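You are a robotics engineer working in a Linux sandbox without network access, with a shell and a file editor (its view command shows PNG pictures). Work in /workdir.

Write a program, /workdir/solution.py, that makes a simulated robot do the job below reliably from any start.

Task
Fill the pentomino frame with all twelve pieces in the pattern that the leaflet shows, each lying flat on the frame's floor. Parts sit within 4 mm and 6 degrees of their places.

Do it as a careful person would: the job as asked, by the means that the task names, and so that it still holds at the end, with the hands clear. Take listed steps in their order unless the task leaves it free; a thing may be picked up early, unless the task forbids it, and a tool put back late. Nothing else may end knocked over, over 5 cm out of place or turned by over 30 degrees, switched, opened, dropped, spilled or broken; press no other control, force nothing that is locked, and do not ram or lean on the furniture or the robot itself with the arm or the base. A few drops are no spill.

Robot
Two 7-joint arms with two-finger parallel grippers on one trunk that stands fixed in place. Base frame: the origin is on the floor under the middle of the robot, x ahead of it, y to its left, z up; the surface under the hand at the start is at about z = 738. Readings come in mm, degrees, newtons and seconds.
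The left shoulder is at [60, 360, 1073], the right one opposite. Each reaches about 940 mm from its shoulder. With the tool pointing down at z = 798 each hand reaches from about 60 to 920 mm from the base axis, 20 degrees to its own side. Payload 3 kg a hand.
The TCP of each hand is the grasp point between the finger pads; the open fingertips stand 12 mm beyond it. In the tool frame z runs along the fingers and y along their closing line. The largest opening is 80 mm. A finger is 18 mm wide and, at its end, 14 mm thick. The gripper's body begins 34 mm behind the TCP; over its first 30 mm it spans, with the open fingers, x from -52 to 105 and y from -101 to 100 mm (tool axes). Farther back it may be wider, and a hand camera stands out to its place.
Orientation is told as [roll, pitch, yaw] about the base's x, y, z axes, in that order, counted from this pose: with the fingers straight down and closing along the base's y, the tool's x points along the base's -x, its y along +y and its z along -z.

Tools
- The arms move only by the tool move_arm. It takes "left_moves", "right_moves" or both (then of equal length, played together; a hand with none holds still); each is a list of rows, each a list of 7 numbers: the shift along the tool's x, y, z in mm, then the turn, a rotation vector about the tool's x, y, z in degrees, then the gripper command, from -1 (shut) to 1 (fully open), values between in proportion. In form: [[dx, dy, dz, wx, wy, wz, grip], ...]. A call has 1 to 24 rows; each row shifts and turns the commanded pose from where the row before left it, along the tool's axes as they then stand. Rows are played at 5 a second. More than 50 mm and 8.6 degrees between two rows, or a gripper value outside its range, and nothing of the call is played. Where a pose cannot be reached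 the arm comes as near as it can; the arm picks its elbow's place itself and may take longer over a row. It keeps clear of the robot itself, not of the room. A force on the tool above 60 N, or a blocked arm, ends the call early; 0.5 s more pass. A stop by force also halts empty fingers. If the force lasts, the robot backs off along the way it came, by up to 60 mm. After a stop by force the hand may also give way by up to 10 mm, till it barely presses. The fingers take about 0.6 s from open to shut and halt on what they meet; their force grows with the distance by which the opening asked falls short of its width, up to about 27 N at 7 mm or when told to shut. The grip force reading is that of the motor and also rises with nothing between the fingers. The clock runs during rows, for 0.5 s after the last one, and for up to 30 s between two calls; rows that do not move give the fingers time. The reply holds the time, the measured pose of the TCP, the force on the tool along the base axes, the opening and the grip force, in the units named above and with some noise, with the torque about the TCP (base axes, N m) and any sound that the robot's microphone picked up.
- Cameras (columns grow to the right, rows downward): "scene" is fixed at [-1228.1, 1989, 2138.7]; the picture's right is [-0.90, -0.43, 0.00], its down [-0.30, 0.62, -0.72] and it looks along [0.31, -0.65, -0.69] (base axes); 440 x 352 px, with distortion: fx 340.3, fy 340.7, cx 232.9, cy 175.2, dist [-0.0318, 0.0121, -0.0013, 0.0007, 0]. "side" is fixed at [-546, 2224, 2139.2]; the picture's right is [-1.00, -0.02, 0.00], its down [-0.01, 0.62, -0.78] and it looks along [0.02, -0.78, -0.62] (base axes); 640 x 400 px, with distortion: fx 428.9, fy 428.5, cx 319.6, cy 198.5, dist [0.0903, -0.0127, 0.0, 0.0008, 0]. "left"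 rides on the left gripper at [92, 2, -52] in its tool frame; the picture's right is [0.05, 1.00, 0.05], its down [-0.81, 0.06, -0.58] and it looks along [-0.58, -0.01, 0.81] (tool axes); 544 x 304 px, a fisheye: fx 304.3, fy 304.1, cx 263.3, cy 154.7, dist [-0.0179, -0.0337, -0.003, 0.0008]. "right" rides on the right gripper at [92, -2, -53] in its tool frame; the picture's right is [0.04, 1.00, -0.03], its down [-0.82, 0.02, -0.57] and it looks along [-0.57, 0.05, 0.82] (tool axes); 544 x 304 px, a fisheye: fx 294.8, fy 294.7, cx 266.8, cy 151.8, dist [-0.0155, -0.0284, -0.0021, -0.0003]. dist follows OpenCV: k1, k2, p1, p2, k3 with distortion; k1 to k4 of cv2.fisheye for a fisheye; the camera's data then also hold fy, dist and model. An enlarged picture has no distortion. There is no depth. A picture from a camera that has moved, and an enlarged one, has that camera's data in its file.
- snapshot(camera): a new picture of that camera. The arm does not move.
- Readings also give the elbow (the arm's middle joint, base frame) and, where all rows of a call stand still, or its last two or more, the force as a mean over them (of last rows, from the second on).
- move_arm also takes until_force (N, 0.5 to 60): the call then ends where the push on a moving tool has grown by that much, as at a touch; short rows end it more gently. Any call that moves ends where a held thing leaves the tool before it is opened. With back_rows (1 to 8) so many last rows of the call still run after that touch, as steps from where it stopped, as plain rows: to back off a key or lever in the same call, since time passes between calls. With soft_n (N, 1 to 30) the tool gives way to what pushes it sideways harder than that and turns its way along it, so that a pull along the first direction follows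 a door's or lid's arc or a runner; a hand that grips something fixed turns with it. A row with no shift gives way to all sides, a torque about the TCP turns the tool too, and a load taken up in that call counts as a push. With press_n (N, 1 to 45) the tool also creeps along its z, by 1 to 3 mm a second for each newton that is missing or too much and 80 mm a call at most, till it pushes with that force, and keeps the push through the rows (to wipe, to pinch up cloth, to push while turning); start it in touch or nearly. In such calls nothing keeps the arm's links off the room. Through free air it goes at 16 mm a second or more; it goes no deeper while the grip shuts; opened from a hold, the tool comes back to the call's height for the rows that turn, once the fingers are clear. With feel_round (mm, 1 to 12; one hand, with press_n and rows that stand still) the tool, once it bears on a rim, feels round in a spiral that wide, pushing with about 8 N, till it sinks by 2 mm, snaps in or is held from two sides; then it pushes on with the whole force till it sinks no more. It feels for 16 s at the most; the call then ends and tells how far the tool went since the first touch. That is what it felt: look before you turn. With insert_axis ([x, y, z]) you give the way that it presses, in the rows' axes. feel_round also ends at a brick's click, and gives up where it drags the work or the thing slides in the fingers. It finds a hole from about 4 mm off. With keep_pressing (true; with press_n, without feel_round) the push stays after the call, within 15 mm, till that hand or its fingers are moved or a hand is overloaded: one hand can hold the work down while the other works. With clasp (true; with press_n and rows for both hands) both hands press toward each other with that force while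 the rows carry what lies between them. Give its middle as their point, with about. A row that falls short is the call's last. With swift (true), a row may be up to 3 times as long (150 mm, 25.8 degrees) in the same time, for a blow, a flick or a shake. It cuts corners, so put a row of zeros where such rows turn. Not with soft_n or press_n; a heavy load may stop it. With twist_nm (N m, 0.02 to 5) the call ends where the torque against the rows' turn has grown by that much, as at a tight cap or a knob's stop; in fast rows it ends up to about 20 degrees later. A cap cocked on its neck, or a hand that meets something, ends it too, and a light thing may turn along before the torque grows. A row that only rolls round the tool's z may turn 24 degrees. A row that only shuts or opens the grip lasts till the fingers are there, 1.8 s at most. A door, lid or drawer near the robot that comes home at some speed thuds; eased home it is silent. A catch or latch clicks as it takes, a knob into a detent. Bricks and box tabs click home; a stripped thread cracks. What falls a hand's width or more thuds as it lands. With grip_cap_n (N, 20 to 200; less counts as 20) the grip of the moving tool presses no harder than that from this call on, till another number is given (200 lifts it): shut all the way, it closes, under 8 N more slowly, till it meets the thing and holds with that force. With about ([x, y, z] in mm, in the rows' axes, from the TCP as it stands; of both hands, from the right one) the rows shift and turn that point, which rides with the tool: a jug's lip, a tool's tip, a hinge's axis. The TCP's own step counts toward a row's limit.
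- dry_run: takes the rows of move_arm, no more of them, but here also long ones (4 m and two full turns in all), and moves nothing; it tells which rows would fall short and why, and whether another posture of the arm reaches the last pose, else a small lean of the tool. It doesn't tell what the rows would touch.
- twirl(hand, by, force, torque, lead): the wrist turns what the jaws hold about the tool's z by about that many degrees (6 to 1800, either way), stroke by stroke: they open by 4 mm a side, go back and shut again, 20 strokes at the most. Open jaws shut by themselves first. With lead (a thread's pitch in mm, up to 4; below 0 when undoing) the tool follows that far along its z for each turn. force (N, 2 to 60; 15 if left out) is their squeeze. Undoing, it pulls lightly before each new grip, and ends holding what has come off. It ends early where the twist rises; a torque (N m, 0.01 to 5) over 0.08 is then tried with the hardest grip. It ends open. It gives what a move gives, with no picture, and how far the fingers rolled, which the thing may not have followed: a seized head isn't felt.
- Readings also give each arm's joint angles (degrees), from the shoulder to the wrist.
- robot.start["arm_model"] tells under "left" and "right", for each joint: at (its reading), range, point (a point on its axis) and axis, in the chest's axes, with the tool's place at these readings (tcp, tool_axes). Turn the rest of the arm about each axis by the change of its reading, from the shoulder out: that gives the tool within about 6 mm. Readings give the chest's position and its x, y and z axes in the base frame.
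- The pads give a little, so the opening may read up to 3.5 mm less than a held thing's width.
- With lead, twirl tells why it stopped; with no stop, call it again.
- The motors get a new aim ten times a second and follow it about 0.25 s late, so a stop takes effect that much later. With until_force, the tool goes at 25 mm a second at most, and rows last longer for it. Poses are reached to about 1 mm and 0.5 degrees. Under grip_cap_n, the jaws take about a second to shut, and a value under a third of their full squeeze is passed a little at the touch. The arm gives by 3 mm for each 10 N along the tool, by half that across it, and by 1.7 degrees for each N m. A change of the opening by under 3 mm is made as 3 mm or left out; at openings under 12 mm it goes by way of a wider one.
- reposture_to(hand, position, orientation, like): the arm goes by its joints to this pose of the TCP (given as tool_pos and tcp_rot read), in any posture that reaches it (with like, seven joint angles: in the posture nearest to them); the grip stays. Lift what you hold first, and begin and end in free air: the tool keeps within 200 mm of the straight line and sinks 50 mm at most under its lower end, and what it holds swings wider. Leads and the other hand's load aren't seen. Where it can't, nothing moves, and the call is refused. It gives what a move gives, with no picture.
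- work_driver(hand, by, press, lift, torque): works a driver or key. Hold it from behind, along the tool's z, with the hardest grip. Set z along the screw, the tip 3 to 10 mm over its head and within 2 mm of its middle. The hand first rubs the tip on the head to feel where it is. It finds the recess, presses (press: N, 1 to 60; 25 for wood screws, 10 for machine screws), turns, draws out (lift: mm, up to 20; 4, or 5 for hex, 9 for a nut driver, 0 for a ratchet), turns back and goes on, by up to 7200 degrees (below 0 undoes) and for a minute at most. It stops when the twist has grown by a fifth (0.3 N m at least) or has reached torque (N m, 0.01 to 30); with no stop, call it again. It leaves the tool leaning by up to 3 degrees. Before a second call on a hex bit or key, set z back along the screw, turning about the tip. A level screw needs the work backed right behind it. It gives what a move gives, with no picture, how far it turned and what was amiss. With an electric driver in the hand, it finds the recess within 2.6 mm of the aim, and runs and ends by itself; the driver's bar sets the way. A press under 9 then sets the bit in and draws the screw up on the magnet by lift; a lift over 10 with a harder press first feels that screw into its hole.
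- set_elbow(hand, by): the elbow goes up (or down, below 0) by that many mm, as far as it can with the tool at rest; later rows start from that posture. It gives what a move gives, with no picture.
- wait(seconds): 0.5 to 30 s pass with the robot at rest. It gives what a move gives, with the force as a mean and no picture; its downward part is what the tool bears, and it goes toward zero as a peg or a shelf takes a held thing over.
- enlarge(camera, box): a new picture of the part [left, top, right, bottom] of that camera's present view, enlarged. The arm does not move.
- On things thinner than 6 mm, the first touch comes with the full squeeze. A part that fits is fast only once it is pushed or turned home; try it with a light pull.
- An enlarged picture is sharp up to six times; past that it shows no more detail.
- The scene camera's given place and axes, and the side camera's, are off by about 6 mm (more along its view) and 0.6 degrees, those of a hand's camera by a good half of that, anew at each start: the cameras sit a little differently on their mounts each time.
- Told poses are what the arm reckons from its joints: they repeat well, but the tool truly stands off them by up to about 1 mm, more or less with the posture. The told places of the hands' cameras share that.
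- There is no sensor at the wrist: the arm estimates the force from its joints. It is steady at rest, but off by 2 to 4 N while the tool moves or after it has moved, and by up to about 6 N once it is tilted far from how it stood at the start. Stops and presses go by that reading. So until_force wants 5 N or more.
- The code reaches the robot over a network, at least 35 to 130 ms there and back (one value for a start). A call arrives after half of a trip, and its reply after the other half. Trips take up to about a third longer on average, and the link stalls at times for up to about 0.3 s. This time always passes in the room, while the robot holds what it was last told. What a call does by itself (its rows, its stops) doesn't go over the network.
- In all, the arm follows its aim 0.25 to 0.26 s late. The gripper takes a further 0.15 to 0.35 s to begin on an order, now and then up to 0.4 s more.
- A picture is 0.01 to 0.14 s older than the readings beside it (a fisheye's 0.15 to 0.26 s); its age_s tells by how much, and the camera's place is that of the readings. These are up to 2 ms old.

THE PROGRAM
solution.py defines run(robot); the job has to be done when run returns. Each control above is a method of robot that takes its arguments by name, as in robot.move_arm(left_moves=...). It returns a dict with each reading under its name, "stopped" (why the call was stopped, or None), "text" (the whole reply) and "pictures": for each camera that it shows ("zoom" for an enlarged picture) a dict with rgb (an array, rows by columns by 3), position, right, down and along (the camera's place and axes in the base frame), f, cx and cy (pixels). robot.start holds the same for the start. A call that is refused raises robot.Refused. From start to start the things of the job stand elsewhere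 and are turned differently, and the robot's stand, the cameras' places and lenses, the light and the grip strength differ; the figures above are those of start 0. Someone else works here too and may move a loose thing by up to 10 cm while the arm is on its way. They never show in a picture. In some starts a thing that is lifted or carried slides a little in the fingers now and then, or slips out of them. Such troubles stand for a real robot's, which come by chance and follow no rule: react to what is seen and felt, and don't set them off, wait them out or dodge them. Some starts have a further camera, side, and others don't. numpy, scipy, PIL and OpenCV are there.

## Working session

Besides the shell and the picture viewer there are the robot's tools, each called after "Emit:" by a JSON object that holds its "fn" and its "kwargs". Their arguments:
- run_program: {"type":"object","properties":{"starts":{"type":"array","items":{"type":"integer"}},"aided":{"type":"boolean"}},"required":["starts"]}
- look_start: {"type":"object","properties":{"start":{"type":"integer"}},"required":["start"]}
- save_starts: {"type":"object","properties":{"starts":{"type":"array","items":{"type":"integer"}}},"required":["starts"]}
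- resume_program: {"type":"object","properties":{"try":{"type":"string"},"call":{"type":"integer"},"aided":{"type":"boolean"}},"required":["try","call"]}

Start 0 reads:
t: 0.0
left_tool_pos: [616.9, 318.6, 1099.7]
left_tcp_rot: [0.0, 0.0, 0.0]
left_force: [0.0, 0.0, 0.0]
left_torque: [0.0, 0.0, 0.0]
left_width: 79.9
left_grasp_force: 0.0
left_joint angles: [4.5, 0.7, -0.2, 113.4, 0.0, 65.9, 4.3]
left_elbow: [146.0, 354.1, 1387.9]
right_tool_pos: [507.4, -198.8, 1079.4]
right_tcp_rot: [0.0, 0.0, 0.0]
right_force: [0.0, 0.0, 0.0]
right_torque: [0.0, 0.0, 0.0]
right_width: 79.9
right_grasp_force: 0.1
right_joint angles: [12.3, -12.7, 7.1, 131.5, 1.8, 61.2, 18.4]
right_elbow: [67.9, -347.9, 1398.9]
chest position: [0.2, 0.1, 1073.1]
chest axes: [[1.0, 0.0003, 0.0], [-0.0003, 1.0, 0.0], [0.0, 0.0, 1.0]]
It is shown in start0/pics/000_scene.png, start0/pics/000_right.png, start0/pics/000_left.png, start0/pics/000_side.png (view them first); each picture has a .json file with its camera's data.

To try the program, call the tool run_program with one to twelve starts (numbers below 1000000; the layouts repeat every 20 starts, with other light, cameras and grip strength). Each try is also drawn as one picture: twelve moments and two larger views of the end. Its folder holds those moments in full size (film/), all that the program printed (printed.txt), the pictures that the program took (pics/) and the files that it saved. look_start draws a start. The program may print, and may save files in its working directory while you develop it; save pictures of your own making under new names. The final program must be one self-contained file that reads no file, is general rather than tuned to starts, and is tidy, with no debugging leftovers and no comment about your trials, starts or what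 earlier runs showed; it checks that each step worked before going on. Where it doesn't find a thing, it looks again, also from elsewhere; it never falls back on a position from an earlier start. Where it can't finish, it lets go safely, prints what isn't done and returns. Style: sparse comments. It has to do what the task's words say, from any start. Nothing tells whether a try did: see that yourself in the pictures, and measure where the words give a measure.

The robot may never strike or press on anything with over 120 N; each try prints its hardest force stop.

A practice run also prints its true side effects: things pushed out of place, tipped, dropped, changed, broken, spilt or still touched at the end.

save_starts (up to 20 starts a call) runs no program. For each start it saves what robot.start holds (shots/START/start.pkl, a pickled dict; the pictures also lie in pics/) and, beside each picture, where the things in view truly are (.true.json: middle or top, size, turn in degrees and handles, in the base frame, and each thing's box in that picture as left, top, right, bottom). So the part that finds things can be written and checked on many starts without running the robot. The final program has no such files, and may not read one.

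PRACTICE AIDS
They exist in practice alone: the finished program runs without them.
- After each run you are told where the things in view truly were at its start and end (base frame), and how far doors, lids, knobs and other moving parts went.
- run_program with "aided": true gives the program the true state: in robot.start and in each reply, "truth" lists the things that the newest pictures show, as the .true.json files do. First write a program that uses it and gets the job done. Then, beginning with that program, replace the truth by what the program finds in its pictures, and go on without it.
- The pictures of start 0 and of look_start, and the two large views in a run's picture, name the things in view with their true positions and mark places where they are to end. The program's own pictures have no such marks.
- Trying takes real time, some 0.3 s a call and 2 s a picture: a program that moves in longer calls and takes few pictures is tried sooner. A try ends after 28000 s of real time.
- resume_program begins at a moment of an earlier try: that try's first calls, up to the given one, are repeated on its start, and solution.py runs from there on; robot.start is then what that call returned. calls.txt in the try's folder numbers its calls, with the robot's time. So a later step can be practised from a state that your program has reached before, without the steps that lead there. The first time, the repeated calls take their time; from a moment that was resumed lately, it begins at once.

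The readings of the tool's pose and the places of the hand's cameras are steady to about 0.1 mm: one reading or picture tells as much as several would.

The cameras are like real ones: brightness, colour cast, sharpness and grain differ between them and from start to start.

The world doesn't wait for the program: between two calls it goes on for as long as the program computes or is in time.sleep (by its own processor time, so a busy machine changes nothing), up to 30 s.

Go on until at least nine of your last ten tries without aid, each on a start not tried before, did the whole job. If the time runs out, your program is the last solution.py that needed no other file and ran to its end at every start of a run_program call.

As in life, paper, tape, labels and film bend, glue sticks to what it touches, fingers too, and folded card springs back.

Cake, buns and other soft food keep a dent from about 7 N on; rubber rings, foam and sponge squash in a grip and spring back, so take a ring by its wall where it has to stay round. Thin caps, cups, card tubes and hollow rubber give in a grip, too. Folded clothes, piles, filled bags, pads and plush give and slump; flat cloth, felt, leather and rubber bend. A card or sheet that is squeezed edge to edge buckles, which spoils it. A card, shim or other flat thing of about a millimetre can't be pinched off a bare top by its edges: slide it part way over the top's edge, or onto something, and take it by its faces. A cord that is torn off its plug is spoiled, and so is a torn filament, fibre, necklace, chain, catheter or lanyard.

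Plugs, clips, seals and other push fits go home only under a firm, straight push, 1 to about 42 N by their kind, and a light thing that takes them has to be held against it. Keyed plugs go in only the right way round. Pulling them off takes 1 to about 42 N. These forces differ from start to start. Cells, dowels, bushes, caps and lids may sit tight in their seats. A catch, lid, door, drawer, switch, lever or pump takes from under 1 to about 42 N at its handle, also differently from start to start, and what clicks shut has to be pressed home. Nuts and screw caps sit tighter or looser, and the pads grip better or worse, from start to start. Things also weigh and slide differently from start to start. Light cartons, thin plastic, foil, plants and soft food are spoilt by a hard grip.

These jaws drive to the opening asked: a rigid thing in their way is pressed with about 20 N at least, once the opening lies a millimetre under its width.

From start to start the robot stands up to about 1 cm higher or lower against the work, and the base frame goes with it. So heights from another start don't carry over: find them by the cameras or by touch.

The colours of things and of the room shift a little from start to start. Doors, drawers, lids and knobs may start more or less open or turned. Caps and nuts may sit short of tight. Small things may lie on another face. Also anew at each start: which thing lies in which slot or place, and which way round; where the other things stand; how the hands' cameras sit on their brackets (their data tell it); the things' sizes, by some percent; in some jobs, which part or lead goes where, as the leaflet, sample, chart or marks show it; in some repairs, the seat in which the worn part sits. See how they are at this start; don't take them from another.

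```bash
cd /workdir; ls -laR . | head -50; cat start0/pics/*.json; nproc; free -g; python3 -c "import cv2, scipy, numpy; print(cv2.__version__, scipy.__version__, numpy.__version__)"; python3 --version
```

```text
.:
total 16
drwxr-xr-x  4 agent agent 4096 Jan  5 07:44 .
drwxr-xr-x 22 root  root  4096 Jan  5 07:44 ..
drwxr-xr-x  2 agent agent 4096 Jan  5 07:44 pics
drwxr-xr-x  3 agent agent 4096 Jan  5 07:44 start0

./pics:
total 8
drwxr-xr-x 2 agent agent 4096 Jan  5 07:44 .
drwxr-xr-x 4 agent agent 4096 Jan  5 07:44 ..

./start0:
total 12
drwxr-xr-x 3 agent agent 4096 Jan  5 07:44 .
drwxr-xr-x 4 agent agent 4096 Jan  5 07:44 ..
drwxr-xr-x 2 agent agent 4096 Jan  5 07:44 pics

./start0/pics:
total 1212
drwxr-xr-x 2 agent agent   4096 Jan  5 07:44 .
drwxr-xr-x 3 agent agent   4096 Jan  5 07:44 ..
-rw-r--r-- 1 agent agent    275 Jan  1  1970 000_left.json
-rw-r--r-- 1 agent agent 251946 Jan  1  1970 000_left.png
-rw-r--r-- 1 agent agent    276 Jan  1  1970 000_right.json
-rw-r--r-- 1 agent agent 257441 Jan  1  1970 000_right.png
-rw-r--r-- 1 agent agent    278 Jan  1  1970 000_scene.json
-rw-r--r-- 1 agent agent 255869 Jan  1  1970 000_scene.png
-rw-r--r-- 1 agent agent    272 Jan  1  1970 000_side.json
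-rw-r--r-- 1 agent agent 445472 Jan  1  1970 000_side.png
{"position": [524.2, 321.0, 1151.5], "right": [-0.0459, 0.9977, -0.0483], "down": [0.8126, 0.0653, 0.5792], "along": [0.5811, -0.0127, -0.8138], "f": 304.3, "cx": 263.3, "cy": 154.7, "fy": 304.1, "dist": [-0.0179, -0.0337, -0.003, 0.0008], "model": "fisheye", "age_s": 0.197}{"position": [414.5, -201.0, 1131.4], "right": [-0.0424, 0.9987, 0.0264], "down": [0.8205, 0.0198, 0.5714], "along": [0.5702, 0.0458, -0.8202], "f": 294.8, "cx": 266.8, "cy": 151.8, "fy": 294.7, "dist": [-0.0155, -0.0284, -0.0021, -0.0003], "model": "fisheye", "age_s": 0.218}{"position": [-1228.1, 1989.0, 2138.7], "right": [-0.9027, -0.4302, 0.0], "down": [-0.2975, 0.6243, -0.7223], "along": [0.3107, -0.652, -0.6916], "f": 340.3, "cx": 232.9, "cy": 175.2, "fy": 340.7, "dist": [-0.0318, 0.0121, -0.0013, 0.0007, 0], "model": "radial", "age_s": 0.036}{"position": [-546.0, 2224.0, 2139.2], "right": [-0.9998, -0.0194, 0.0], "down": [-0.012, 0.6196, -0.7848], "along": [0.0152, -0.7847, -0.6197], "f": 428.9, "cx": 319.6, "cy": 198.5, "fy": 428.5, "dist": [0.0903, -0.0127, 0.0, 0.0008, 0], "model": "radial", "age_s": 0.05}2
               total        used        free      shared  buff/cache   available
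Mem:               3           0           3           0           0           3
Swap:              0           0           0
4.12.0 1.16.1 2.3.5
Python 3.13.15
```

View /workdir/start0/pics/000_scene.png

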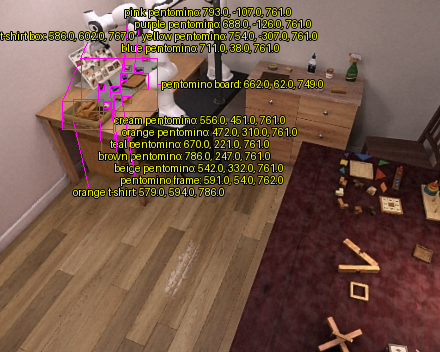

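View /workdir/start0/pics/000_right.png

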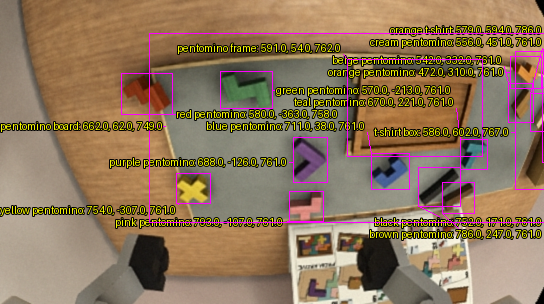

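View /workdir/start0/pics/000_left.png

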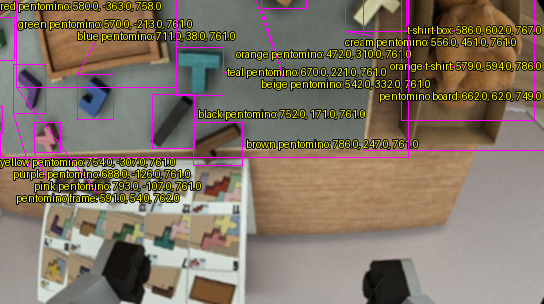

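View /workdir/start0/pics/000_side.png

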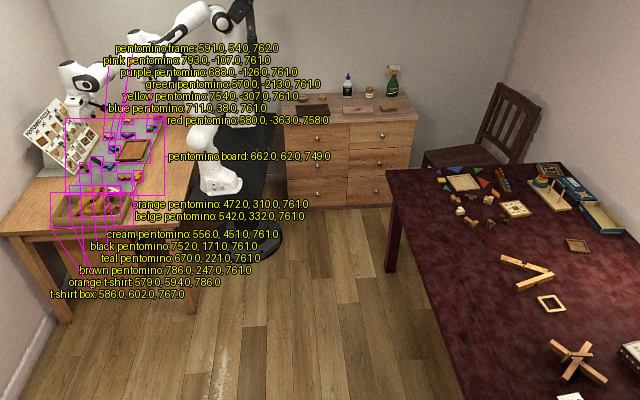

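Emit:
{"fn": "save_starts", "kwargs": {"starts": [0,1,2,3,4,5,6,7,8,9,10,11,12,13,14,15,16,17,18,19]}}

```text
shots/0: start.pkl, pics/000_scene.true.json, pics/000_right.true.json, pics/000_left.true.json, pics/000_side.true.json
shots/1: start.pkl, pics/000_scene.true.json, pics/000_right.true.json, pics/000_left.true.json, pics/000_side.true.json
shots/2: start.pkl, pics/000_scene.true.json, pics/000_right.true.json, pics/000_left.true.json, pics/000_side.true.json
shots/3: start.pkl, pics/000_scene.true.json, pics/000_right.true.json, pics/000_left.true.json, pics/000_side.true.json
shots/4: start.pkl, pics/000_scene.true.json, pics/000_right.true.json, pics/000_left.true.json, pics/000_side.true.json
shots/5: start.pkl, pics/000_scene.true.json, pics/000_right.true.json, pics/000_left.true.json, pics/000_side.true.json
shots/6: start.pkl, pics/000_scene.true.json, pics/000_right.true.json, pics/000_left.true.json, pics/000_side.true.json
shots/7: start.pkl, pics/000_scene.true.json, pics/000_right.true.json, pics/000_left.true.json, pics/000_side.true.json
shots/8: start.pkl, pics/000_scene.true.json, pics/000_right.true.json, pics/000_left.true.json, pics/000_side.true.json
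shots/9: start.pkl, pics/000_scene.true.json, pics/000_right.true.json, pics/000_left.true.json, pics/000_side.true.json
shots/10: start.pkl, pics/000_scene.true.json, pics/000_right.true.json, pics/000_left.true.json, pics/000_side.true.json
shots/11: start.pkl, pics/000_scene.true.json, pics/000_right.true.json, pics/000_left.true.json, pics/000_side.true.json
shots/12: start.pkl, pics/000_scene.true.json, pics/000_right.true.json, pics/000_left.true.json, pics/000_side.true.json
shots/13: start.pkl, pics/000_scene.true.json, pics/000_right.true.json, pics/000_left.true.json, pics/000_side.true.json
shots/14: start.pkl, pics/000_scene.true.json, pics/000_right.true.json, pics/000_left.true.json, pics/000_side.true.json
shots/15: start.pkl, pics/000_scene.true.json, pics/000_right.true.json, pics/000_left.true.json, pics/000_side.true.json
shots/16: start.pkl, pics/000_scene.true.json, pics/000_right.true.json, pics/000_left.true.json, pics/000_side.true.json
shots/17: start.pkl, pics/000_scene.true.json, pics/000_right.true.json, pics/000_left.true.json, pics/000_side.true.json
shots/18: start.pkl, pics/000_scene.true.json, pics/000_right.true.json, pics/000_left.true.json, pics/000_side.true.json
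shots/19: start.pkl, pics/000_scene.true.json, pics/000_right.true.json, pics/000_left.true.json, pics/000_side.true.json
```

```bash
cd /workdir; ls shots/0 shots/0/pics; cat shots/0/pics/000_side.true.json; echo; python3 -c "
import pickle
s=pickle.load(open('shots/0/start.pkl','rb'))
for k,v in s.items():
    if k=='pictures':
        for c,p in v.items(): print(c,{a:(b if a!='rgb' else b.shape) for a,b in p.items()})
    else: print(k,v)
"
```

```text
shots/0:
pics
start.pkl

shots/0/pics:
000_left.json
000_left.png
000_left.true.json
000_right.json
000_right.png
000_right.true.json
000_scene.json
000_scene.png
000_scene.true.json
000_side.json
000_side.png
000_side.true.json
{"time_s": 0.0, "things": [{"name": "blue pentomino", "centre": [711.0, 38.0, 761.0], "size": [38.0, 57.0, 19.0], "yaw": -130.0, "tilt": 0, "foot_top_z": [752.0, 771.0], "box": [108, 145, 120, 153]}, {"name": "yellow pentomino", "centre": [754.0, -307.0, 761.0], "size": [57.0, 57.0, 19.0], "yaw": 47.0, "tilt": 0, "foot_top_z": [752.0, 771.0], "box": [123, 118, 133, 124]}, {"name": "green pentomino", "centre": [570.0, -213.0, 761.0], "size": [57.0, 57.0, 19.0], "yaw": -164.0, "tilt": 0, "foot_top_z": [752.0, 771.0], "box": [146, 125, 157, 132]}, {"name": "red pentomino", "centre": [580.0, -363.0, 758.0], "size": [57.0, 57.0, 19.0], "yaw": 27.0, "tilt": 17, "foot_top_z": [738.0, 778.0], "box": [153, 115, 163, 120]}, {"name": "cream pentomino", "centre": [556.0, 451.0, 761.0], "size": [76.0, 38.0, 19.0], "yaw": -30.0, "tilt": 0, "foot_top_z": [752.0, 771.0], "box": [107, 186, 121, 193]}, {"name": "purple pentomino", "centre": [688.0, -126.0, 761.0], "size": [57.0, 57.0, 19.0], "yaw": 52.0, "tilt": 0, "foot_top_z": [752.0, 771.0], "box": [120, 132, 135, 139]}, {"name": "black pentomino", "centre":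 [752.0, 171.0, 761.0], "size": [19.0, 95.0, 19.0], "yaw": -128.0, "tilt": 0, "foot_top_z": [752.0, 771.0], "box": [90, 156, 103, 166]}, {"name": "pink pentomino", "centre": [793.0, -107.0, 761.0], "size": [57.0, 57.0, 19.0], "yaw": 95.0, "tilt": 0, "foot_top_z": [752.0, 771.0], "box": [103, 132, 114, 140]}, {"name": "orange pentomino", "centre": [472.0, 310.0, 761.0], "size": [76.0, 38.0, 19.0], "yaw": -104.0, "tilt": 0, "foot_top_z": [752.0, 771.0], "box": [133, 170, 143, 181]}, {"name": "teal pentomino", "centre": [670.0, 221.0, 761.0], "size": [57.0, 57.0, 19.0], "yaw": 87.0, "tilt": 0, "foot_top_z": [752.0, 771.0], "box": [101, 162, 116, 171]}, {"name": "brown pentomino", "centre": [786.0, 247.0, 761.0], "size": [76.0, 38.0, 19.0], "yaw": 121.0, "tilt": 0, "foot_top_z": [752.0, 771.0], "box": [79, 162, 89, 173]}, {"name": "beige pentomino", "centre": [542.0, 332.0, 761.0], "size": [57.0, 38.0, 19.0], "yaw": -33.0, "tilt": 0, "foot_top_z": [752.0, 771.0], "box": [117, 173, 131, 181]}, {"name": "pentomino frame", "centre": [591.0, 54.0, 762.0], "size": [215.0, 139.0, 21.0], "yaw": -84.0, "tilt": 0, "foot_top_z": [752.0, 773.0], "box": [115, 139, 150, 163]}, {"name": "orange t-shirt", "centre": [579.0, 594.0, 786.0], "corners": [[481.0, 555.0, 753.0], [631.0, 515.0, 798.0], [698.0, 616.0, 744.0], [567.0, 677.0, 744.0]], "top_z": 872.0, "own_corners": [[522.0, 565.0, 744.0], [572.0, 607.0, 743.0], [680.0, 596.0, 743.0], [611.0, 542.0, 743.0]], "lies_open": 0.15, "neck": [617.0, 586.0, 798.0], "box": [69, 185, 120, 217]}, {"name": "pentomino board", "centre": [662.0, 62.0, 749.0], "size": [804.0, 325.0, 22.0], "yaw": -84.0, "tilt": 0, "foot_top_z": [738.0, 760.0], "box": [65, 118, 164, 195]}, {"name": "t-shirt box", "centre": [586.0, 602.0, 767.0], "size": [304.0, 178.0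, 58.0], "yaw": -174.0, "tilt": 0, "foot_top_z": [738.0, 796.0], "box": [50, 192, 133, 227]}]}
stopped None
text t: 0.0
left_tool_pos: [616.9, 318.6, 1099.7]
left_tcp_rot: [0.0, 0.0, 0.0]
left_force: [0.0, 0.0, 0.0]
left_torque: [0.0, 0.0, 0.0]
left_width: 79.9
left_grasp_force: 0.0
left_joint angles: [4.5, 0.7, -0.2, 113.4, 0.0, 65.9, 4.3]
left_elbow: [146.0, 354.1, 1387.9]
right_tool_pos: [507.4, -198.8, 1079.4]
right_tcp_rot: [0.0, 0.0, 0.0]
right_force: [0.0, 0.0, 0.0]
right_torque: [0.0, 0.0, 0.0]
right_width: 79.9
right_grasp_force: 0.1
right_joint angles: [12.3, -12.7, 7.1, 131.5, 1.8, 61.2, 18.4]
right_elbow: [67.9, -347.9, 1398.9]
chest position: [0.2, 0.1, 1073.1]
chest axes: [[1.0, 0.0003, 0.0], [-0.0003, 1.0, 0.0], [0.0, 0.0, 1.0]]
t 0.0
left_tool_pos [616.9, 318.6, 1099.7]
left_tcp_rot [0.0, 0.0, 0.0]
left_force [0.0, 0.0, 0.0]
left_torque [0.0, 0.0, 0.0]
left_width 79.9
left_grasp_force 0.0
left_joint angles [4.5, 0.7, -0.2, 113.4, 0.0, 65.9, 4.3]
left_elbow [146.0, 354.1, 1387.9]
right_tool_pos [507.4, -198.8, 1079.4]
right_tcp_rot [0.0, 0.0, 0.0]
right_force [0.0, 0.0, 0.0]
right_torque [0.0, 0.0, 0.0]
right_width 79.9
right_grasp_force 0.1
right_joint angles [12.3, -12.7, 7.1, 131.5, 1.8, 61.2, 18.4]
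right_elbow [67.9, -347.9, 1398.9]
chest position [0.2, 0.1, 1073.1]
chest axes [[1.0, 0.0003, 0.0], [-0.0003, 1.0, 0.0], [0.0, 0.0, 1.0]]
scene {'position': array([-1228.1,  1989. ,  2138.7]), 'right': array([-0.9027, -0.4302,  0.    ]), 'down': array([-0.2975,  0.6243, -0.7223]), 'along': array([ 0.3107, -0.652 , -0.6916]), 'f': 340.3, 'cx': 232.9, 'cy': 175.2, 'fy': 340.7, 'dist': array([-0.0318,  0.0121, -0.0013,  0.0007,  0.    ]), 'model': 'radial', 'age_s': 0.036, 'rgb': (352, 440, 3)}
right {'position': array([ 414.5, -201. , 1131.4]), 'right': array([-0.0424,  0.9987,  0.0264]), 'down': array([0.8205, 0.0198, 0.5714]), 'along': array([ 0.5702,  0.0458, -0.8202]), 'f': 294.8, 'cx': 266.8, 'cy': 151.8, 'fy': 294.7, 'dist': array([-0.0155, -0.0284, -0.0021, -0.0003]), 'model': 'fisheye', 'age_s': 0.218, 'rgb': (304, 544, 3)}
left {'position': array([ 524.2,  321. , 1151.5]), 'right': array([-0.0459,  0.9977, -0.0483]), 'down': array([0.8126, 0.0653, 0.5792]), 'along': array([ 0.5811, -0.0127, -0.8138]), 'f': 304.3, 'cx': 263.3, 'cy': 154.7, 'fy': 304.1, 'dist': array([-0.0179, -0.0337, -0.003 ,  0.0008]), 'model': 'fisheye', 'age_s': 0.197, 'rgb': (304, 544, 3)}
side {'position': array([-546. , 2224. , 2139.2]), 'right': array([-0.9998, -0.0194,  0.    ]), 'down': array([-0.012 ,  0.6196, -0.7848]), 'along': array([ 0.0152, -0.7847, -0.6197]), 'f': 428.9, 'cx': 319.6, 'cy': 198.5, 'fy': 428.5, 'dist': array([ 0.0903, -0.0127,  0.    ,  0.0008,  0.    ]), 'model': 'radial', 'age_s': 0.05, 'rgb': (400, 640, 3)}
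arm_model {'left': {'at': [4.5, 0.7, -0.19, 113.39, -0.01, 65.91, 4.31], 'range': [[-164.0, 164.0], [-99.0, 99.0], [-164.0, 164.0], [6.0, 174.0], [-164.0, 164.0], [-33.0, 179.0], [-209.0, 119.0]], 'point': [[60.0, 360.0, 0.0], [60.0, 360.0, 0.0], [63.8, 359.7, 316.0], [146.1, 353.5, 315.0], [529.2, 324.7, 233.6], [529.2, 324.7, 233.6], [617.0, 318.1, 126.6]], 'axis': [[0.0, 0.0, -1.0], [0.0784, 0.9969, 0.0], [-0.0121, 0.001, -0.9999], [0.0751, 0.9972, 0.0], [-0.9104, 0.0685, 0.4081], [0.0751, 0.9972, 0.0002], [0.0, -0.0002, 1.0]], 'slides': [False, False, False, False, False, False, False], 'tcp': [617.0, 318.1, 26.6], 'tool_axes': [[-1.0, 0.0, 0.0], [0.0, 1.0, 0.0002], [0.0, 0.0002, -1.0]]}, 'right': {'at': [12.29, -12.74, 7.13, 131.48, 1.8, 61.21, 18.39], 'range': [[-164.0, 164.0], [-99.0, 99.0], [-164.0, 164.0], [6.0, 174.0], [-164.0, 164.0], [-33.0, 179.0], [-209.0, 119.0]], 'point': [[60.0, -360.0, 0.0], [60.0, -360.0, 0.0], [-8.1, -374.8, 308.2], [67.7, -347.8, 326.3], [423.9, -226.7, 213.4], [423.9, -226.7, 213.4], [507.3, -199.0, 106.3]], 'axis': [[0.0, 0.0, 1.0], [-0.2129, 0.9771, 0.0], [-0.2155, -0.047, 0.9754], [-0.3295, 0.9437, -0.0274], [0.8314, 0.2763, -0.4821], [-0.3153, 0.949, 0.0002], [-0.0007, 0.0, -1.0]], 'slides': [False, False, False, False, False, False, False], 'tcp': [507.3, -199.0, 6.3], 'tool_axes': [[-1.0, 0.0002, 0.0007], [0.0002, 1.0, 0.0], [-0.0007, 0.0, -1.0]]}}
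```

```bash
cd /workdir; mkdir -p dev; cat > dev/truth.py <<'E'
import json,glob,pickle
def truth(s):
    d={}
    for f in glob.glob(f'/workdir/shots/{s}/pics/*.true.json'):
        for t in json.load(open(f))['things']: d[t['name']]=t
    return d
if __name__=='__main__':
  for s in range(20):
    d=truth(s)
    st=pickle.load(open(f'/workdir/shots/{s}/start.pkl','rb'))
    print('==',s,st['left_tool_pos'],st['right_tool_pos'])
    for n in sorted(d):
        t=d[n]
        print('  ',n.replace(' pentomino',''),*[int(x) for x in t['centre']],'|',*[int(x) for x in t.get('size',[])],'| y',t.get('yaw'),'t',t.get('tilt'),t.get('foot_top_z') if (t.get('tilt') or 'frame' in n) else '',{k:v for k,v in t.items() if k not in('name','centre','size','yaw','tilt','foot_top_z','box','corners','own_corners')} or '')
E
python3 dev/truth.py | head -130
```

```text
== 0 [616.9, 318.6, 1099.7] [507.4, -198.8, 1079.4]
   beige 542 332 761 | 57 38 19 | y -33.0 t 0  
   black 752 171 761 | 19 95 19 | y -128.0 t 0  
   blue 711 38 761 | 38 57 19 | y -130.0 t 0  
   brown 786 247 761 | 76 38 19 | y 121.0 t 0  
   cream 556 451 761 | 76 38 19 | y -30.0 t 0  
   green 570 -213 761 | 57 57 19 | y -164.0 t 0  
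   orange 472 310 761 | 76 38 19 | y -104.0 t 0  
   orange t-shirt 579 594 786 | | y None t None  {'top_z': 872.0, 'lies_open': 0.15, 'neck': [617.0, 586.0, 798.0]}
   pentomino board 662 62 749 | 804 325 22 | y -84.0 t 0  
   pentomino frame 591 54 762 | 215 139 21 | y -84.0 t 0 [752.0, 773.0] 
   pink 793 -107 761 | 57 57 19 | y 95.0 t 0  
   purple 688 -126 761 | 57 57 19 | y 52.0 t 0  
   red 580 -363 758 | 57 57 19 | y 27.0 t 17 [738.0, 778.0] 
   t-shirt box 586 602 767 | 304 178 58 | y -174.0 t 0  
   teal 670 221 761 | 57 57 19 | y 87.0 t 0  
   yellow 754 -307 761 | 57 57 19 | y 47.0 t 0  
== 1 [407.8, 46.9, 1072.1] [438.0, -427.1, 1078.7]
   beige 631 229 767 | 57 38 19 | y 75.0 t 0  
   black 775 0 767 | 19 95 19 | y 2.0 t 0  
   blue 747 -340 767 | 38 57 19 | y -27.0 t 0  
   brown 552 92 767 | 76 38 19 | y 91.0 t 0  
   cream 653 -446 767 | 76 38 19 | y 6.0 t 0  
   green 757 107 767 | 57 57 19 | y -43.0 t 0  
   orange 461 148 753 | 76 38 19 | y -122.0 t 0  
   pentomino frame 622 -125 768 | 216 139 21 | y -82.0 t 0 [757.0, 778.0] 
   pink 844 -416 767 | 57 57 19 | y -105.0 t 0  
   purple 825 -117 767 | 57 57 19 | y -86.0 t 0  
   red 568 -307 767 | 57 57 19 | y -127.0 t 0  
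   teal 833 -300 767 | 57 57 19 | y -173.0 t 0  
   yellow 639 99 767 | 57 57 19 | y -161.0 t 0  
== 2 [530.8, 184.5, 1088.8] [531.2, -271.7, 996.3]
   beige 564 115 767 | 57 38 19 | y 110.0 t 0  
   black 861 -41 767 | 19 95 19 | y -168.0 t 0  
   blue 748 -181 767 | 38 57 19 | y 109.0 t 0  
   brown 499 42 754 | 76 38 19 | y -148.0 t 0  
   cream 607 -316 767 | 76 38 19 | y -178.0 t 0  
   green 776 273 767 | 57 57 19 | y -135.0 t 0  
   orange 833 126 767 | 76 38 19 | y 68.0 t 0  
   pentomino board 703 -48 755 | 802 324 22 | y -97.0 t 0  
   pentomino frame 632 -40 768 | 215 138 21 | y -97.0 t 0 [757.0, 778.0] 
   pink 632 -457 763 | 57 57 19 | y -178.0 t 18 [744.0, 782.0] 
   purple 703 162 767 | 57 57 19 | y -163.0 t 0  
   red 499 -229 754 | 57 57 19 | y 51.0 t 0  
   teal 796 -46 767 | 57 57 19 | y -179.0 t 0  
   yellow 792 -274 767 | 57 57 19 | y 174.0 t 0  
== 3 [406.0, 60.8, 1052.4] [401.3, -350.6, 1086.6]
   beige 810 102 772 | 59 39 20 | y -89.0 t 0  
   black 773 -129 772 | 19 98 20 | y 77.0 t 0  
   blue 765 -268 772 | 39 59 20 | y -7.0 t 0  
   brown 490 -67 758 | 78 39 20 | y -146.0 t 0  
   cream 574 -530 772 | 78 39 20 | y 130.0 t 0  
   green 504 -506 772 | 59 59 20 | y 169.0 t 0  
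   orange 670 206 772 | 78 39 20 | y -75.0 t 0  
   pentomino frame 616 -157 773 | 222 143 22 | y -98.0 t 0 [762.0, 783.0] 
   pink 670 39 772 | 59 59 20 | y 141.0 t 0  
   purple 789 -355 772 | 59 59 20 | y -98.0 t 0  
   red 807 -40 772 | 59 59 20 | y 50.0 t 0  
   teal 748 -527 772 | 59 59 20 | y 179.0 t 0  
   yellow 647 -379 772 | 59 59 20 | y -122.0 t 0  
== 4 [495.4, 135.7, 1007.6] [590.5, -339.3, 1073.7]
   beige 811 -302 758 | 56 37 19 | y -51.0 t 0  
   black 781 -142 758 | 18 94 19 | y 65.0 t 0  
   blue 562 206 745 | 37 56 19 | y -83.0 t 0  
   brown 555 66 751 | 75 37 19 | y -136.0 t 17 [731.0, 772.0] 
   cream 498 -459 754 | 75 37 19 | y 13.0 t 16 [734.0, 774.0] 
   green 857 -35 758 | 56 56 19 | y 37.0 t 0  
   orange 803 188 758 | 75 37 19 | y 154.0 t 0  
   orange t-shirt 750 378 784 | | y None t None  {'top_z': 870.0, 'lies_open': 0.15, 'neck': [784.0, 363.0, 797.0]}
   pentomino board 714 -160 747 | 794 321 22 | y -97.0 t 0  
   pentomino frame 644 -152 759 | 213 137 21 | y -97.0 t 0 [749.0, 770.0] 
   pink 792 -394 758 | 56 56 19 | y -132.0 t 0  
   purple 750 -464 758 | 56 56 19 | y 23.0 t 0  
   red 602 -439 758 | 56 56 19 | y 164.0 t 0  
   t-shirt box 759 383 767 | 299 176 62 | y 173.0 t 0  
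   teal 781 23 758 | 56 56 19 | y -162.0 t 0  
   yellow 668 -372 758 | 56 56 19 | y 162.0 t 0  
== 5 [531.7, 209.7, 1015.0] [494.3, -294.7, 1035.3]
   beige 751 -127 760 | 56 37 19 | y -134.0 t 0  
   black 775 17 760 | 18 94 19 | y -83.0 t 0  
   blue 516 68 754 | 37 56 19 | y -111.0 t 15 [737.0, 771.0] 
   brown 603 212 760 | 75 37 19 | y -40.0 t 0  
   cream 482 -299 754 | 75 37 19 | y -34.0 t 12 [738.0, 771.0] 
   green 822 160 760 | 56 56 19 | y 49.0 t 0  
   orange 578 390 760 | 75 37 19 | y 167.0 t 0  
   orange t-shirt 723 531 787 | | y None t None  {'top_z': 870.0, 'lies_open': 0.15, 'neck': [754.0, 514.0, 802.0]}
   pentomino board 699 -9 749 | 793 321 22 | y -96.0 t 0  
   pentomino frame 628 -1 761 | 213 137 21 | y -96.0 t 0 [751.0, 772.0] 
   pink 719 -386 760 | 56 56 19 | y 175.0 t 0  
   purple 730 159 760 | 56 56 19 | y 97.0 t 0  
   red 565 -202 760 | 56 56 19 | y 120.0 t 0  
   teal 657 -188 760 | 56 56 19 | y 65.0 t 0  
   yellow 766 -243 760 | 56 56 19 | y 118.0 t 0  
== 6 [517.5, 38.0, 1045.9] [456.5, -431.8, 1043.6]
   beige 590 234 771 | 58 38 19 | y -23.0 t 0  
   black 755 -116 771 | 19 97 19 | y -31.0 t 0  
   blue 775 -210 771 | 38 58 19 | y -106.0 t 0  
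   brown 682 233 771 | 77 38 19 | y -92.0 t 0  
   cream 514 -496 771 | 77 38 19 | y -4.0 t 0  
   green 709 63 771 | 58 58 19 | y 107.0 t 0  
   orange 798 108 771 | 77 38 19 | y -80.0 t 0  
   pentomino board 678 -155 759 | 818 331 22 | y -96.0 t 0  
   pentomino frame 605 -148 772 | 219 141 21 | y -96.0 t 0 [761.0, 783.0] 
   pink 789 14 771 | 58 58 19 | y -8.0 t 0  
   purple 767 -492 771 | 58 58 19 | y 43.0 t 0  
   red 463 -353 765 | 58 58 19 | y -23.0 t 17 [747.0, 783.0] 
   teal 755 -368 771 | 58 58 19 | y -14.0 t 0  
   yellow 637 -357 771 | 58 58 19 | y 158.0 t 0  
== 7 [573.8, 352.1, 1051.9] [544.7, -143.9, 1025.1]
   beige 709 -13 766 | 58 39 20 | y 102.0 t 0  
   black 790 99 766 | 19 97 20 | y 57.0 t 0  
   blue 564 185 766 | 39 58 20 | y 91.0 t 0  
   brown 450 344 759 | 78 39 20 | y 130.0 t 27 [742.0, 777.0] 
   cream 481 -146 761 | 78 39 20 | y 28.0 t 15 [740.0, 782.0] 
   green 764 228 766 | 58 58 20 | y -11.0 t 0  
   orange 721 403 766 | 78 39 20 | y 79.0 t 0  
   orange t-shirt 613 568 791 | | y None t None  {'top_z': 878.0, 'lies_open': 0.15, 'neck': [647.0, 557.0, 805.0]}
   pentomino board 662 30 754 | 823 333 23 | y -88.0 t 0  
   pentomino frame 589 27 767 | 221 142 22 | y -88.0 t 0 [756.0, 778.0] 
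   pink 738 -150 766 | 58 58 20 | y -43.0 t 0  
   purple 742 -230 766 | 58 58 20 | y -37.0 t 0  
   red 486 -279 761 | 58 58 20 | y -43.0 t 14 [742.0, 780.0] 
   t-shirt box 622 574 772 | 294 180 60 | y -178.0 t 0  
   teal 645 201 766 | 58 58 20 | y 154.0 t 0  
   yellow 629 -143 766 | 58 58 20 | y -76.0 t 0  
== 8 [610.4, 229.4, 1064.8] [607.0, -220.7, 1104.7]
   beige 816 -106 766 | 57 38 19 | y 158.0 t 0  
   black 739 -46 766 | 19 96 19 | y -6.0 t 0  
   blue 519 204 766 | 38 57 19 | y -129.0 t 0  
   brown 514 112 766 | 77 38 19 | y 163.0 t 0  Traceback (most recent call last):
  File "/workdir/dev/truth.py", line 14, in <module>
    print('  ',n.replace(' pentomino',''),*[int(x) for x in t['centre']],'|',*[int(x) for x in t.get('size',[])],'| y',t.get('yaw'),'t',t.get('tilt'),t.get('foot_top_z') if (t.get('tilt') or 'frame' in n) else '',{k:v for k,v in t.items() if k not in('name','centre','size','yaw','tilt','foot_top_z','box','corners','own_corners')} or '')
    ~~~~~^^^^^^^^^^^^^^^^^^^^^^^^^^^^^^^^^^^^^^^^^^^^^^^^^^^^^^^^^^^^^^^^^^^^^^^^^^^^^^^^^^^^^^^^^^^^^^^^^^^^^^^^^^^^^^^^^^^^^^^^^^^^^^^^^^^^^^^^^^^^^^^^^^^^^^^^^^^^^^^^^^^^^^^^^^^^^^^^^^^^^^^^^^^^^^^^^^^^^^^^^^^^^^^^^^^^^^^^^^^^^^^^^^^^^^^^^^^^^^^^^^^^^^^^^^^^^^^^^^^^^^^^^^^^^^^^^^^^^^^^^^^^^^^^^^^^^^^^^^^^^^^^^^^^^^^^^^^^^^^^^^^^^^^^^
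BrokenPipeError: [Errno 32] Broken pipe
```

```bash
cd /workdir; cat > dev/m.py <<'E'
import pickle,cv2,numpy as np,sys
rows=[]
for s in map(int,sys.argv[1:]):
    st=pickle.load(open(f'shots/{s}/start.pkl','rb'))
    rows.append(np.hstack([st['pictures'][c]['rgb'][::-1,::-1] for c in('left','right')]))
cv2.imwrite('dev/o.png',np.vstack(rows)[:,:,::-1])
E
python3 dev/m.py 0 1 2 3
```

```text
(no output)
```

View /workdir/dev/o.png

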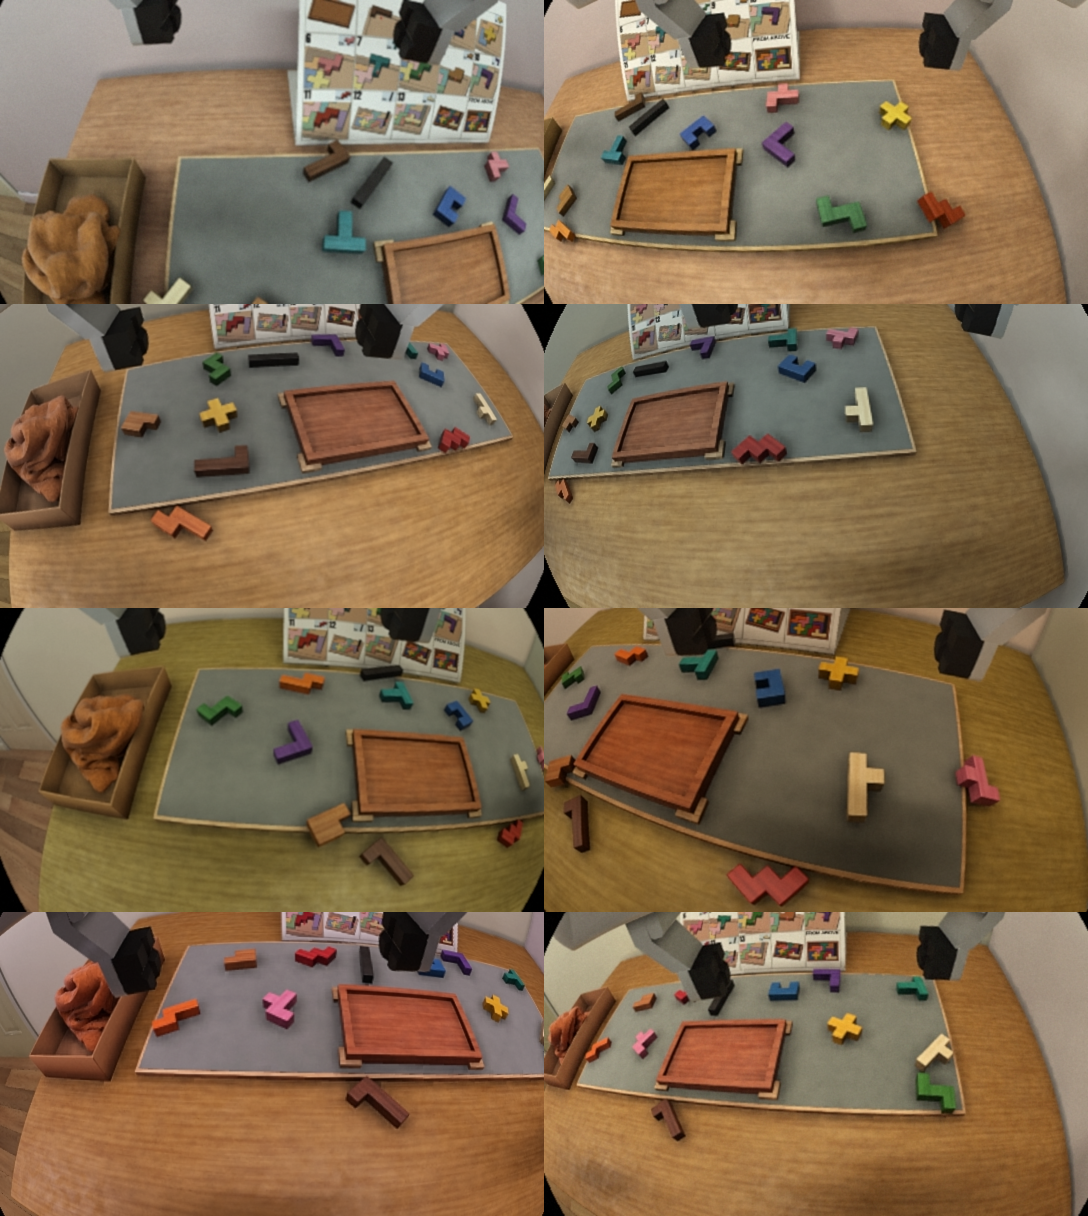

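```bash
cd /workdir; cat > dev/t2.py <<'E'
import sys; sys.path.insert(0,'dev')
from truth import *
import numpy as np
from scipy.spatial.transform import Rotation as Rot
for s in range(20):
    d=truth(s); st=pickle.load(open(f'/workdir/shots/{s}/start.pkl','rb'))
    f=d['pentomino frame']; P=[t for n,t in d.items() if n.endswith(' pentomino')]
    c=np.array([t['centre'] for t in P])
    print(s,len(P),'frame',f['centre'],f['size'],f['yaw'],'x',c[:,0].min(),c[:,0].max(),'y',c[:,1].min(),c[:,1].max(),'tilt',[(t['name'][:-10],t['tilt']) for t in P if t['tilt']], 'low',[t['name'][:-10] for t in P if not t['tilt'] and t['centre'][2]<f['centre'][2]-5], [n for n in d if 'pentomino' not in n])
for s in range(20):
    st=pickle.load(open(f'/workdir/shots/{s}/start.pkl','rb'))
    o=[]
    for h in('left','right'):
        p=st['pictures'][h]; R=Rot.from_euler('xyz',st[h+'_tcp_rot'],degrees=True).as_matrix()@np.diag([-1,1,-1])
        o+=[np.round(R.T@(p['position']-st[h+'_tool_pos'])),np.round(R.T@p['along'],2),p['f'],p['rgb'].shape[:2],p.get('model')]
    print(s,*o,st['left_tcp_rot'],st['right_tcp_rot'])
E
python3 dev/t2.py
```

```text
0 12 frame [591.0, 54.0, 762.0] [215.0, 139.0, 21.0] -84.0 x 472.0 793.0 y -363.0 451.0 tilt [('red', 17)] low [] ['orange t-shirt', 't-shirt box']
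1 12 frame [622.0, -125.0, 768.0] [216.0, 139.0, 21.0] -82.0 x 461.0 844.0 y -446.0 229.0 tilt [] low ['orange'] []
2 12 frame [632.0, -40.0, 768.0] [215.0, 138.0, 21.0] -97.0 x 499.0 861.0 y -457.0 273.0 tilt [('pink', 18)] low ['red', 'brown'] []
3 12 frame [616.0, -157.0, 773.0] [222.0, 143.0, 22.0] -98.0 x 490.0 810.0 y -530.0 206.0 tilt [] low ['brown'] []
4 12 frame [644.0, -152.0, 759.0] [213.0, 137.0, 21.0] -97.0 x 498.0 857.0 y -464.0 206.0 tilt [('cream', 16), ('brown', 17)] low ['blue'] ['orange t-shirt', 't-shirt box']
5 12 frame [628.0, -1.0, 761.0] [213.0, 137.0, 21.0] -96.0 x 482.0 822.0 y -386.0 390.0 tilt [('blue', 15), ('cream', 12)] low [] ['orange t-shirt']
6 12 frame [605.0, -148.0, 772.0] [219.0, 141.0, 21.0] -96.0 x 463.0 798.0 y -496.0 234.0 tilt [('red', 17)] low [] []
7 12 frame [589.0, 27.0, 767.0] [221.0, 142.0, 22.0] -88.0 x 450.0 790.0 y -279.0 403.0 tilt [('red', 14), ('cream', 15), ('brown', 27)] low [] ['orange t-shirt', 't-shirt box']
8 12 frame [626.0, -90.0, 767.0] [218.0, 140.0, 21.0] -86.0 x 514.0 821.0 y -470.0 287.0 tilt [] low [] ['orange t-shirt', 't-shirt box']
9 12 frame [629.0, -126.0, 757.0] [220.0, 142.0, 22.0] -98.0 x 489.0 824.0 y -506.0 262.0 tilt [] low ['orange'] ['orange t-shirt']
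10 12 frame [604.0, 106.0, 756.0] [221.0, 143.0, 22.0] -85.0 x 477.0 830.0 y -274.0 470.0 tilt [('blue', 17)] low [] []
11 12 frame [650.0, -91.0, 769.0] [218.0, 141.0, 21.0] -94.0 x 509.0 850.0 y -470.0 274.0 tilt [('cream', 12)] low [] ['orange t-shirt', 't-shirt box']
12 12 frame [660.0, -104.0, 755.0] [222.0, 143.0, 22.0] -94.0 x 531.0 880.0 y -438.0 213.0 tilt [('blue', 15), ('cream', 25)] low ['brown'] ['orange t-shirt', 't-shirt box']
13 12 frame [619.0, 37.0, 768.0] [214.0, 138.0, 21.0] -86.0 x 487.0 828.0 y -298.0 441.0 tilt [('orange', 13)] low [] ['orange t-shirt', 't-shirt box']
14 12 frame [642.0, -86.0, 771.0] [223.0, 144.0, 22.0] -98.0 x 479.0 836.0 y -447.0 286.0 tilt [('blue', 18)] low ['red'] ['orange t-shirt', 't-shirt box']
15 12 frame [621.0, -47.0, 758.0] [213.0, 137.0, 21.0] -88.0 x 488.0 819.0 y -455.0 328.0 tilt [('pink', 20)] low ['blue'] ['orange t-shirt']
16 12 frame [640.0, 22.0, 758.0] [224.0, 144.0, 22.0] -92.0 x 509.0 838.0 y -345.0 408.0 tilt [('red', 15)] low [] []
17 12 frame [645.0, -64.0, 767.0] [212.0, 137.0, 21.0] -101.0 x 482.0 858.0 y -476.0 269.0 tilt [('blue', 34), ('cream', 16), ('pink', 21)] low [] []
18 12 frame [581.0, -41.0, 758.0] [211.0, 136.0, 21.0] -86.0 x 439.0 792.0 y -435.0 360.0 tilt [('pink', 19)] low ['blue'] ['orange t-shirt', 't-shirt box']
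19 12 frame [648.0, 41.0, 768.0] [211.0, 136.0, 21.0] -93.0 x 541.0 832.0 y -343.0 372.0 tilt [('blue', 26), ('brown', 11)] low [] []
0 [ 93.   2. -52.] [-0.58 -0.01  0.81] 304.3 (304, 544) fisheye [ 93.  -2. -52.] [-0.57  0.05  0.82] 294.8 (304, 544) fisheye [0.0, 0.0, 0.0] [0.0, 0.0, 0.0]
1 [ 90.  -2. -48.] [-0.54 -0.03  0.84] 301.7 (304, 544) fisheye [ 91.  -2. -47.] [-0.53  0.06  0.85] 300.0 (304, 544) fisheye [0.0, 0.0, 0.0] [0.0, 0.1, 0.0]
2 [ 92.   2. -50.] [-0.53 -0.    0.85] 290.8 (304, 544) fisheye [ 88.  -5. -52.] [-0.58  0.05  0.81] 297.0 (304, 544) fisheye [0.0, 0.0, 0.1] [0.1, 0.1, -0.2]
3 [ 88.   6. -50.] [-0.6  -0.01  0.8 ] 311.0 (304, 544) fisheye [ 88.   4. -51.] [-0.58  0.03  0.82] 287.2 (304, 544) fisheye [0.0, 0.0, 0.0] [0.0, 0.0, 0.0]
4 [ 95.  -1. -53.] [-0.51 -0.06  0.86] 279.8 (304, 544) fisheye [ 89.  -0. -51.] [-0.54 -0.    0.84] 271.8 (304, 544) fisheye [0.0, 0.0, 0.0] [-0.1, -0.1, 0.1]
5 [ 93.   4. -49.] [-0.63 -0.07  0.77] 288.1 (304, 544) fisheye [ 88.  -6. -48.] [-0.62  0.01  0.78] 275.8 (304, 544) fisheye [0.0, -0.1, 0.0] [0.0, 0.0, 0.0]
6 [ 90.  -1. -48.] [-0.57  0.04  0.82] 296.5 (304, 544) fisheye [ 95.  -6. -53.] [-0.54 -0.07  0.84] 290.0 (304, 544) fisheye [0.0, 0.0, -0.1] [0.0, 0.0, 0.0]
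7 [ 86.   2. -47.] [-0.5  -0.04  0.87] 283.4 (304, 544) fisheye [ 94.   0. -51.] [-0.52 -0.02  0.85] 300.3 (304, 544) fisheye [0.0, 0.0, 0.0] [0.0, 0.0, 0.1]
8 [ 93.  -1. -49.] [-0.57  0.01  0.82] 288.4 (304, 544) fisheye [ 92.  -1. -51.] [-0.6   0.07  0.8 ] 287.9 (304, 544) fisheye [0.0, 0.0, 0.0] [0.0, 0.0, 0.0]
9 [ 84.  -0. -48.] [-0.57 -0.01  0.82] 279.4 (304, 544) fisheye [ 90.  -4. -50.] [-0.52 -0.04  0.85] 294.2 (304, 544) fisheye [0.0, 0.0, -0.1] [0.0, 0.0, 0.0]
10 [ 92.  -0. -51.] [-0.54  0.    0.84] 300.7 (304, 544) fisheye [ 88.  -5. -46.] [-0.56  0.06  0.83] 266.2 (304, 544) fisheye [-0.1, 0.0, -0.1] [0.0, 0.1, -0.2]
11 [ 88.   6. -48.] [-0.58 -0.    0.81] 291.3 (304, 544) fisheye [ 91.  -6. -48.] [-0.59 -0.    0.81] 299.7 (304, 544) fisheye [0.0, 0.0, -0.1] [0.0, 0.0, 0.0]
12 [ 87.   6. -48.] [-0.56 -0.07  0.82] 285.1 (304, 544) fisheye [ 90.   2. -48.] [-0.63  0.06  0.78] 295.0 (304, 544) fisheye [0.0, 0.0, 0.0] [0.0, 0.0, 0.1]
13 [ 89.  -2. -50.] [-0.53  0.06  0.85] 282.2 (304, 544) fisheye [ 92.   2. -50.] [-0.59  0.01  0.8 ] 287.1 (304, 544) fisheye [0.0, 0.0, 0.0] [0.0, 0.0, 0.0]
14 [ 91.   3. -48.] [-0.59  0.06  0.81] 295.2 (304, 544) fisheye [ 91.   3. -49.] [-0.53  0.01  0.85] 275.4 (304, 544) fisheye [0.0, 0.0, 0.0] [0.0, 0.0, 0.0]
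15 [ 93.   4. -52.] [-0.51  0.02  0.86] 267.6 (304, 544) fisheye [ 93.  -6. -51.] [-0.5   0.04  0.86] 284.5 (304, 544) fisheye [0.0, 0.1, 0.0] [0.0, 0.0, 0.0]
16 [ 91.   1. -47.] [-0.62  0.04  0.78] 304.8 (304, 544) fisheye [ 89.  -5. -48.] [-0.57  0.03  0.82] 273.6 (304, 544) fisheye [0.0, 0.0, 0.0] [-0.1, 0.0, 0.1]
17 [ 94.  -1. -53.] [-0.58  0.07  0.81] 299.7 (304, 544) fisheye [ 91.   4. -52.] [-0.52 -0.06  0.85] 296.5 (304, 544) fisheye [0.0, 0.0, 0.0] [0.0, 0.0, -0.1]
18 [ 94.   1. -52.] [-0.53  0.01  0.85] 298.0 (304, 544) fisheye [ 89.  -5. -48.] [-0.53 -0.06  0.84] 304.9 (304, 544) fisheye [0.0, 0.0, 0.0] [0.0, 0.0, 0.0]
19 [ 93.  -1. -51.] [-0.57  0.05  0.82] 283.3 (304, 544) fisheye [ 88.  -2. -47.] [-0.59 -0.02  0.81] 287.0 (304, 544) fisheye [0.0, 0.0, 0.0] [0.0, 0.0, 0.0]
```

```bash
cd /workdir; cat > solution.py <<'E'
import numpy as np, pickle, time
from scipy.spatial.transform import Rotation as Rot
D=np.diag([-1.,1,-1])
def rot(r): return Rot.from_euler('xyz',r,degrees=True).as_matrix()@D
def run(robot):
    st={'r':robot.start}
    def go(h,p,rpy,g=1):
        r=st['r']; p0=np.array(r[h+'_tool_pos']); R0=rot(r[h+'_tcp_rot']); R1=rot(rpy)
        w=Rot.from_matrix(R0.T@R1).as_rotvec(degrees=True); d=np.array(p)-p0
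        n=int(max(1,np.ceil(np.linalg.norm(d)/45),np.ceil(np.linalg.norm(w)/8)))
        rows=[];R=R0
        for i in range(n):
            rows.append([*(R.T@d/n),*(w/n),g]); R=R@Rot.from_rotvec(w/n,degrees=True).as_matrix()
        t=time.time()
        st['r']=robot.move_arm(**{h+'_moves':[[float(x) for x in r] for r in rows]})
        print(time.time()-t,st['r']['text'],list(st['r']['pictures']),list(st['r'].keys()))
        return st['r']
    T={t['name']:t for t in robot.start['truth']} if isinstance(robot.start['truth'],list) else robot.start['truth']
    print(robot.start['truth'])
    f=T['pentomino frame']['centre']
    out=[]
    go('right',[450,-450,1050],[0,0,0])
    r=go('left',[f[0]+130,f[1],1000],[0,-5,0])
    r=robot.snapshot(camera='left'); out.append(r['pictures']); print(r['text'])
    r=go('left',[f[0]+200,f[1],1000],[0,-30,0])
    t=time.time()
    r=robot.snapshot(camera='left'); out.append(r['pictures']); print(time.time()-t)
    r=robot.enlarge(camera='left',box=[80,0,464,304]); out.append(r['pictures']); print(r['text'],{k:(v if k!='rgb' else v.shape) for k,v in r['pictures']['zoom'].items()})
    r=robot.enlarge(camera='left',box=[130,20,280,130]); out.append(r['pictures']); print(r['text'],{k:(v if k!='rgb' else v.shape) for k,v in r['pictures']['zoom'].items()})
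    r=go('left',[f[0]+40,f[1],900],[0,20,0])
    r=robot.snapshot(camera='left'); out.append(r['pictures'])
    r=robot.enlarge(camera='left',box=[80,0,464,304]); out.append(r['pictures'])
    r=robot.enlarge(camera='side',box=[40,60,200,200]); out.append(r['pictures'])
    pickle.dump(out,open('out.pkl','wb'))
E
```

```text
(no output)
```

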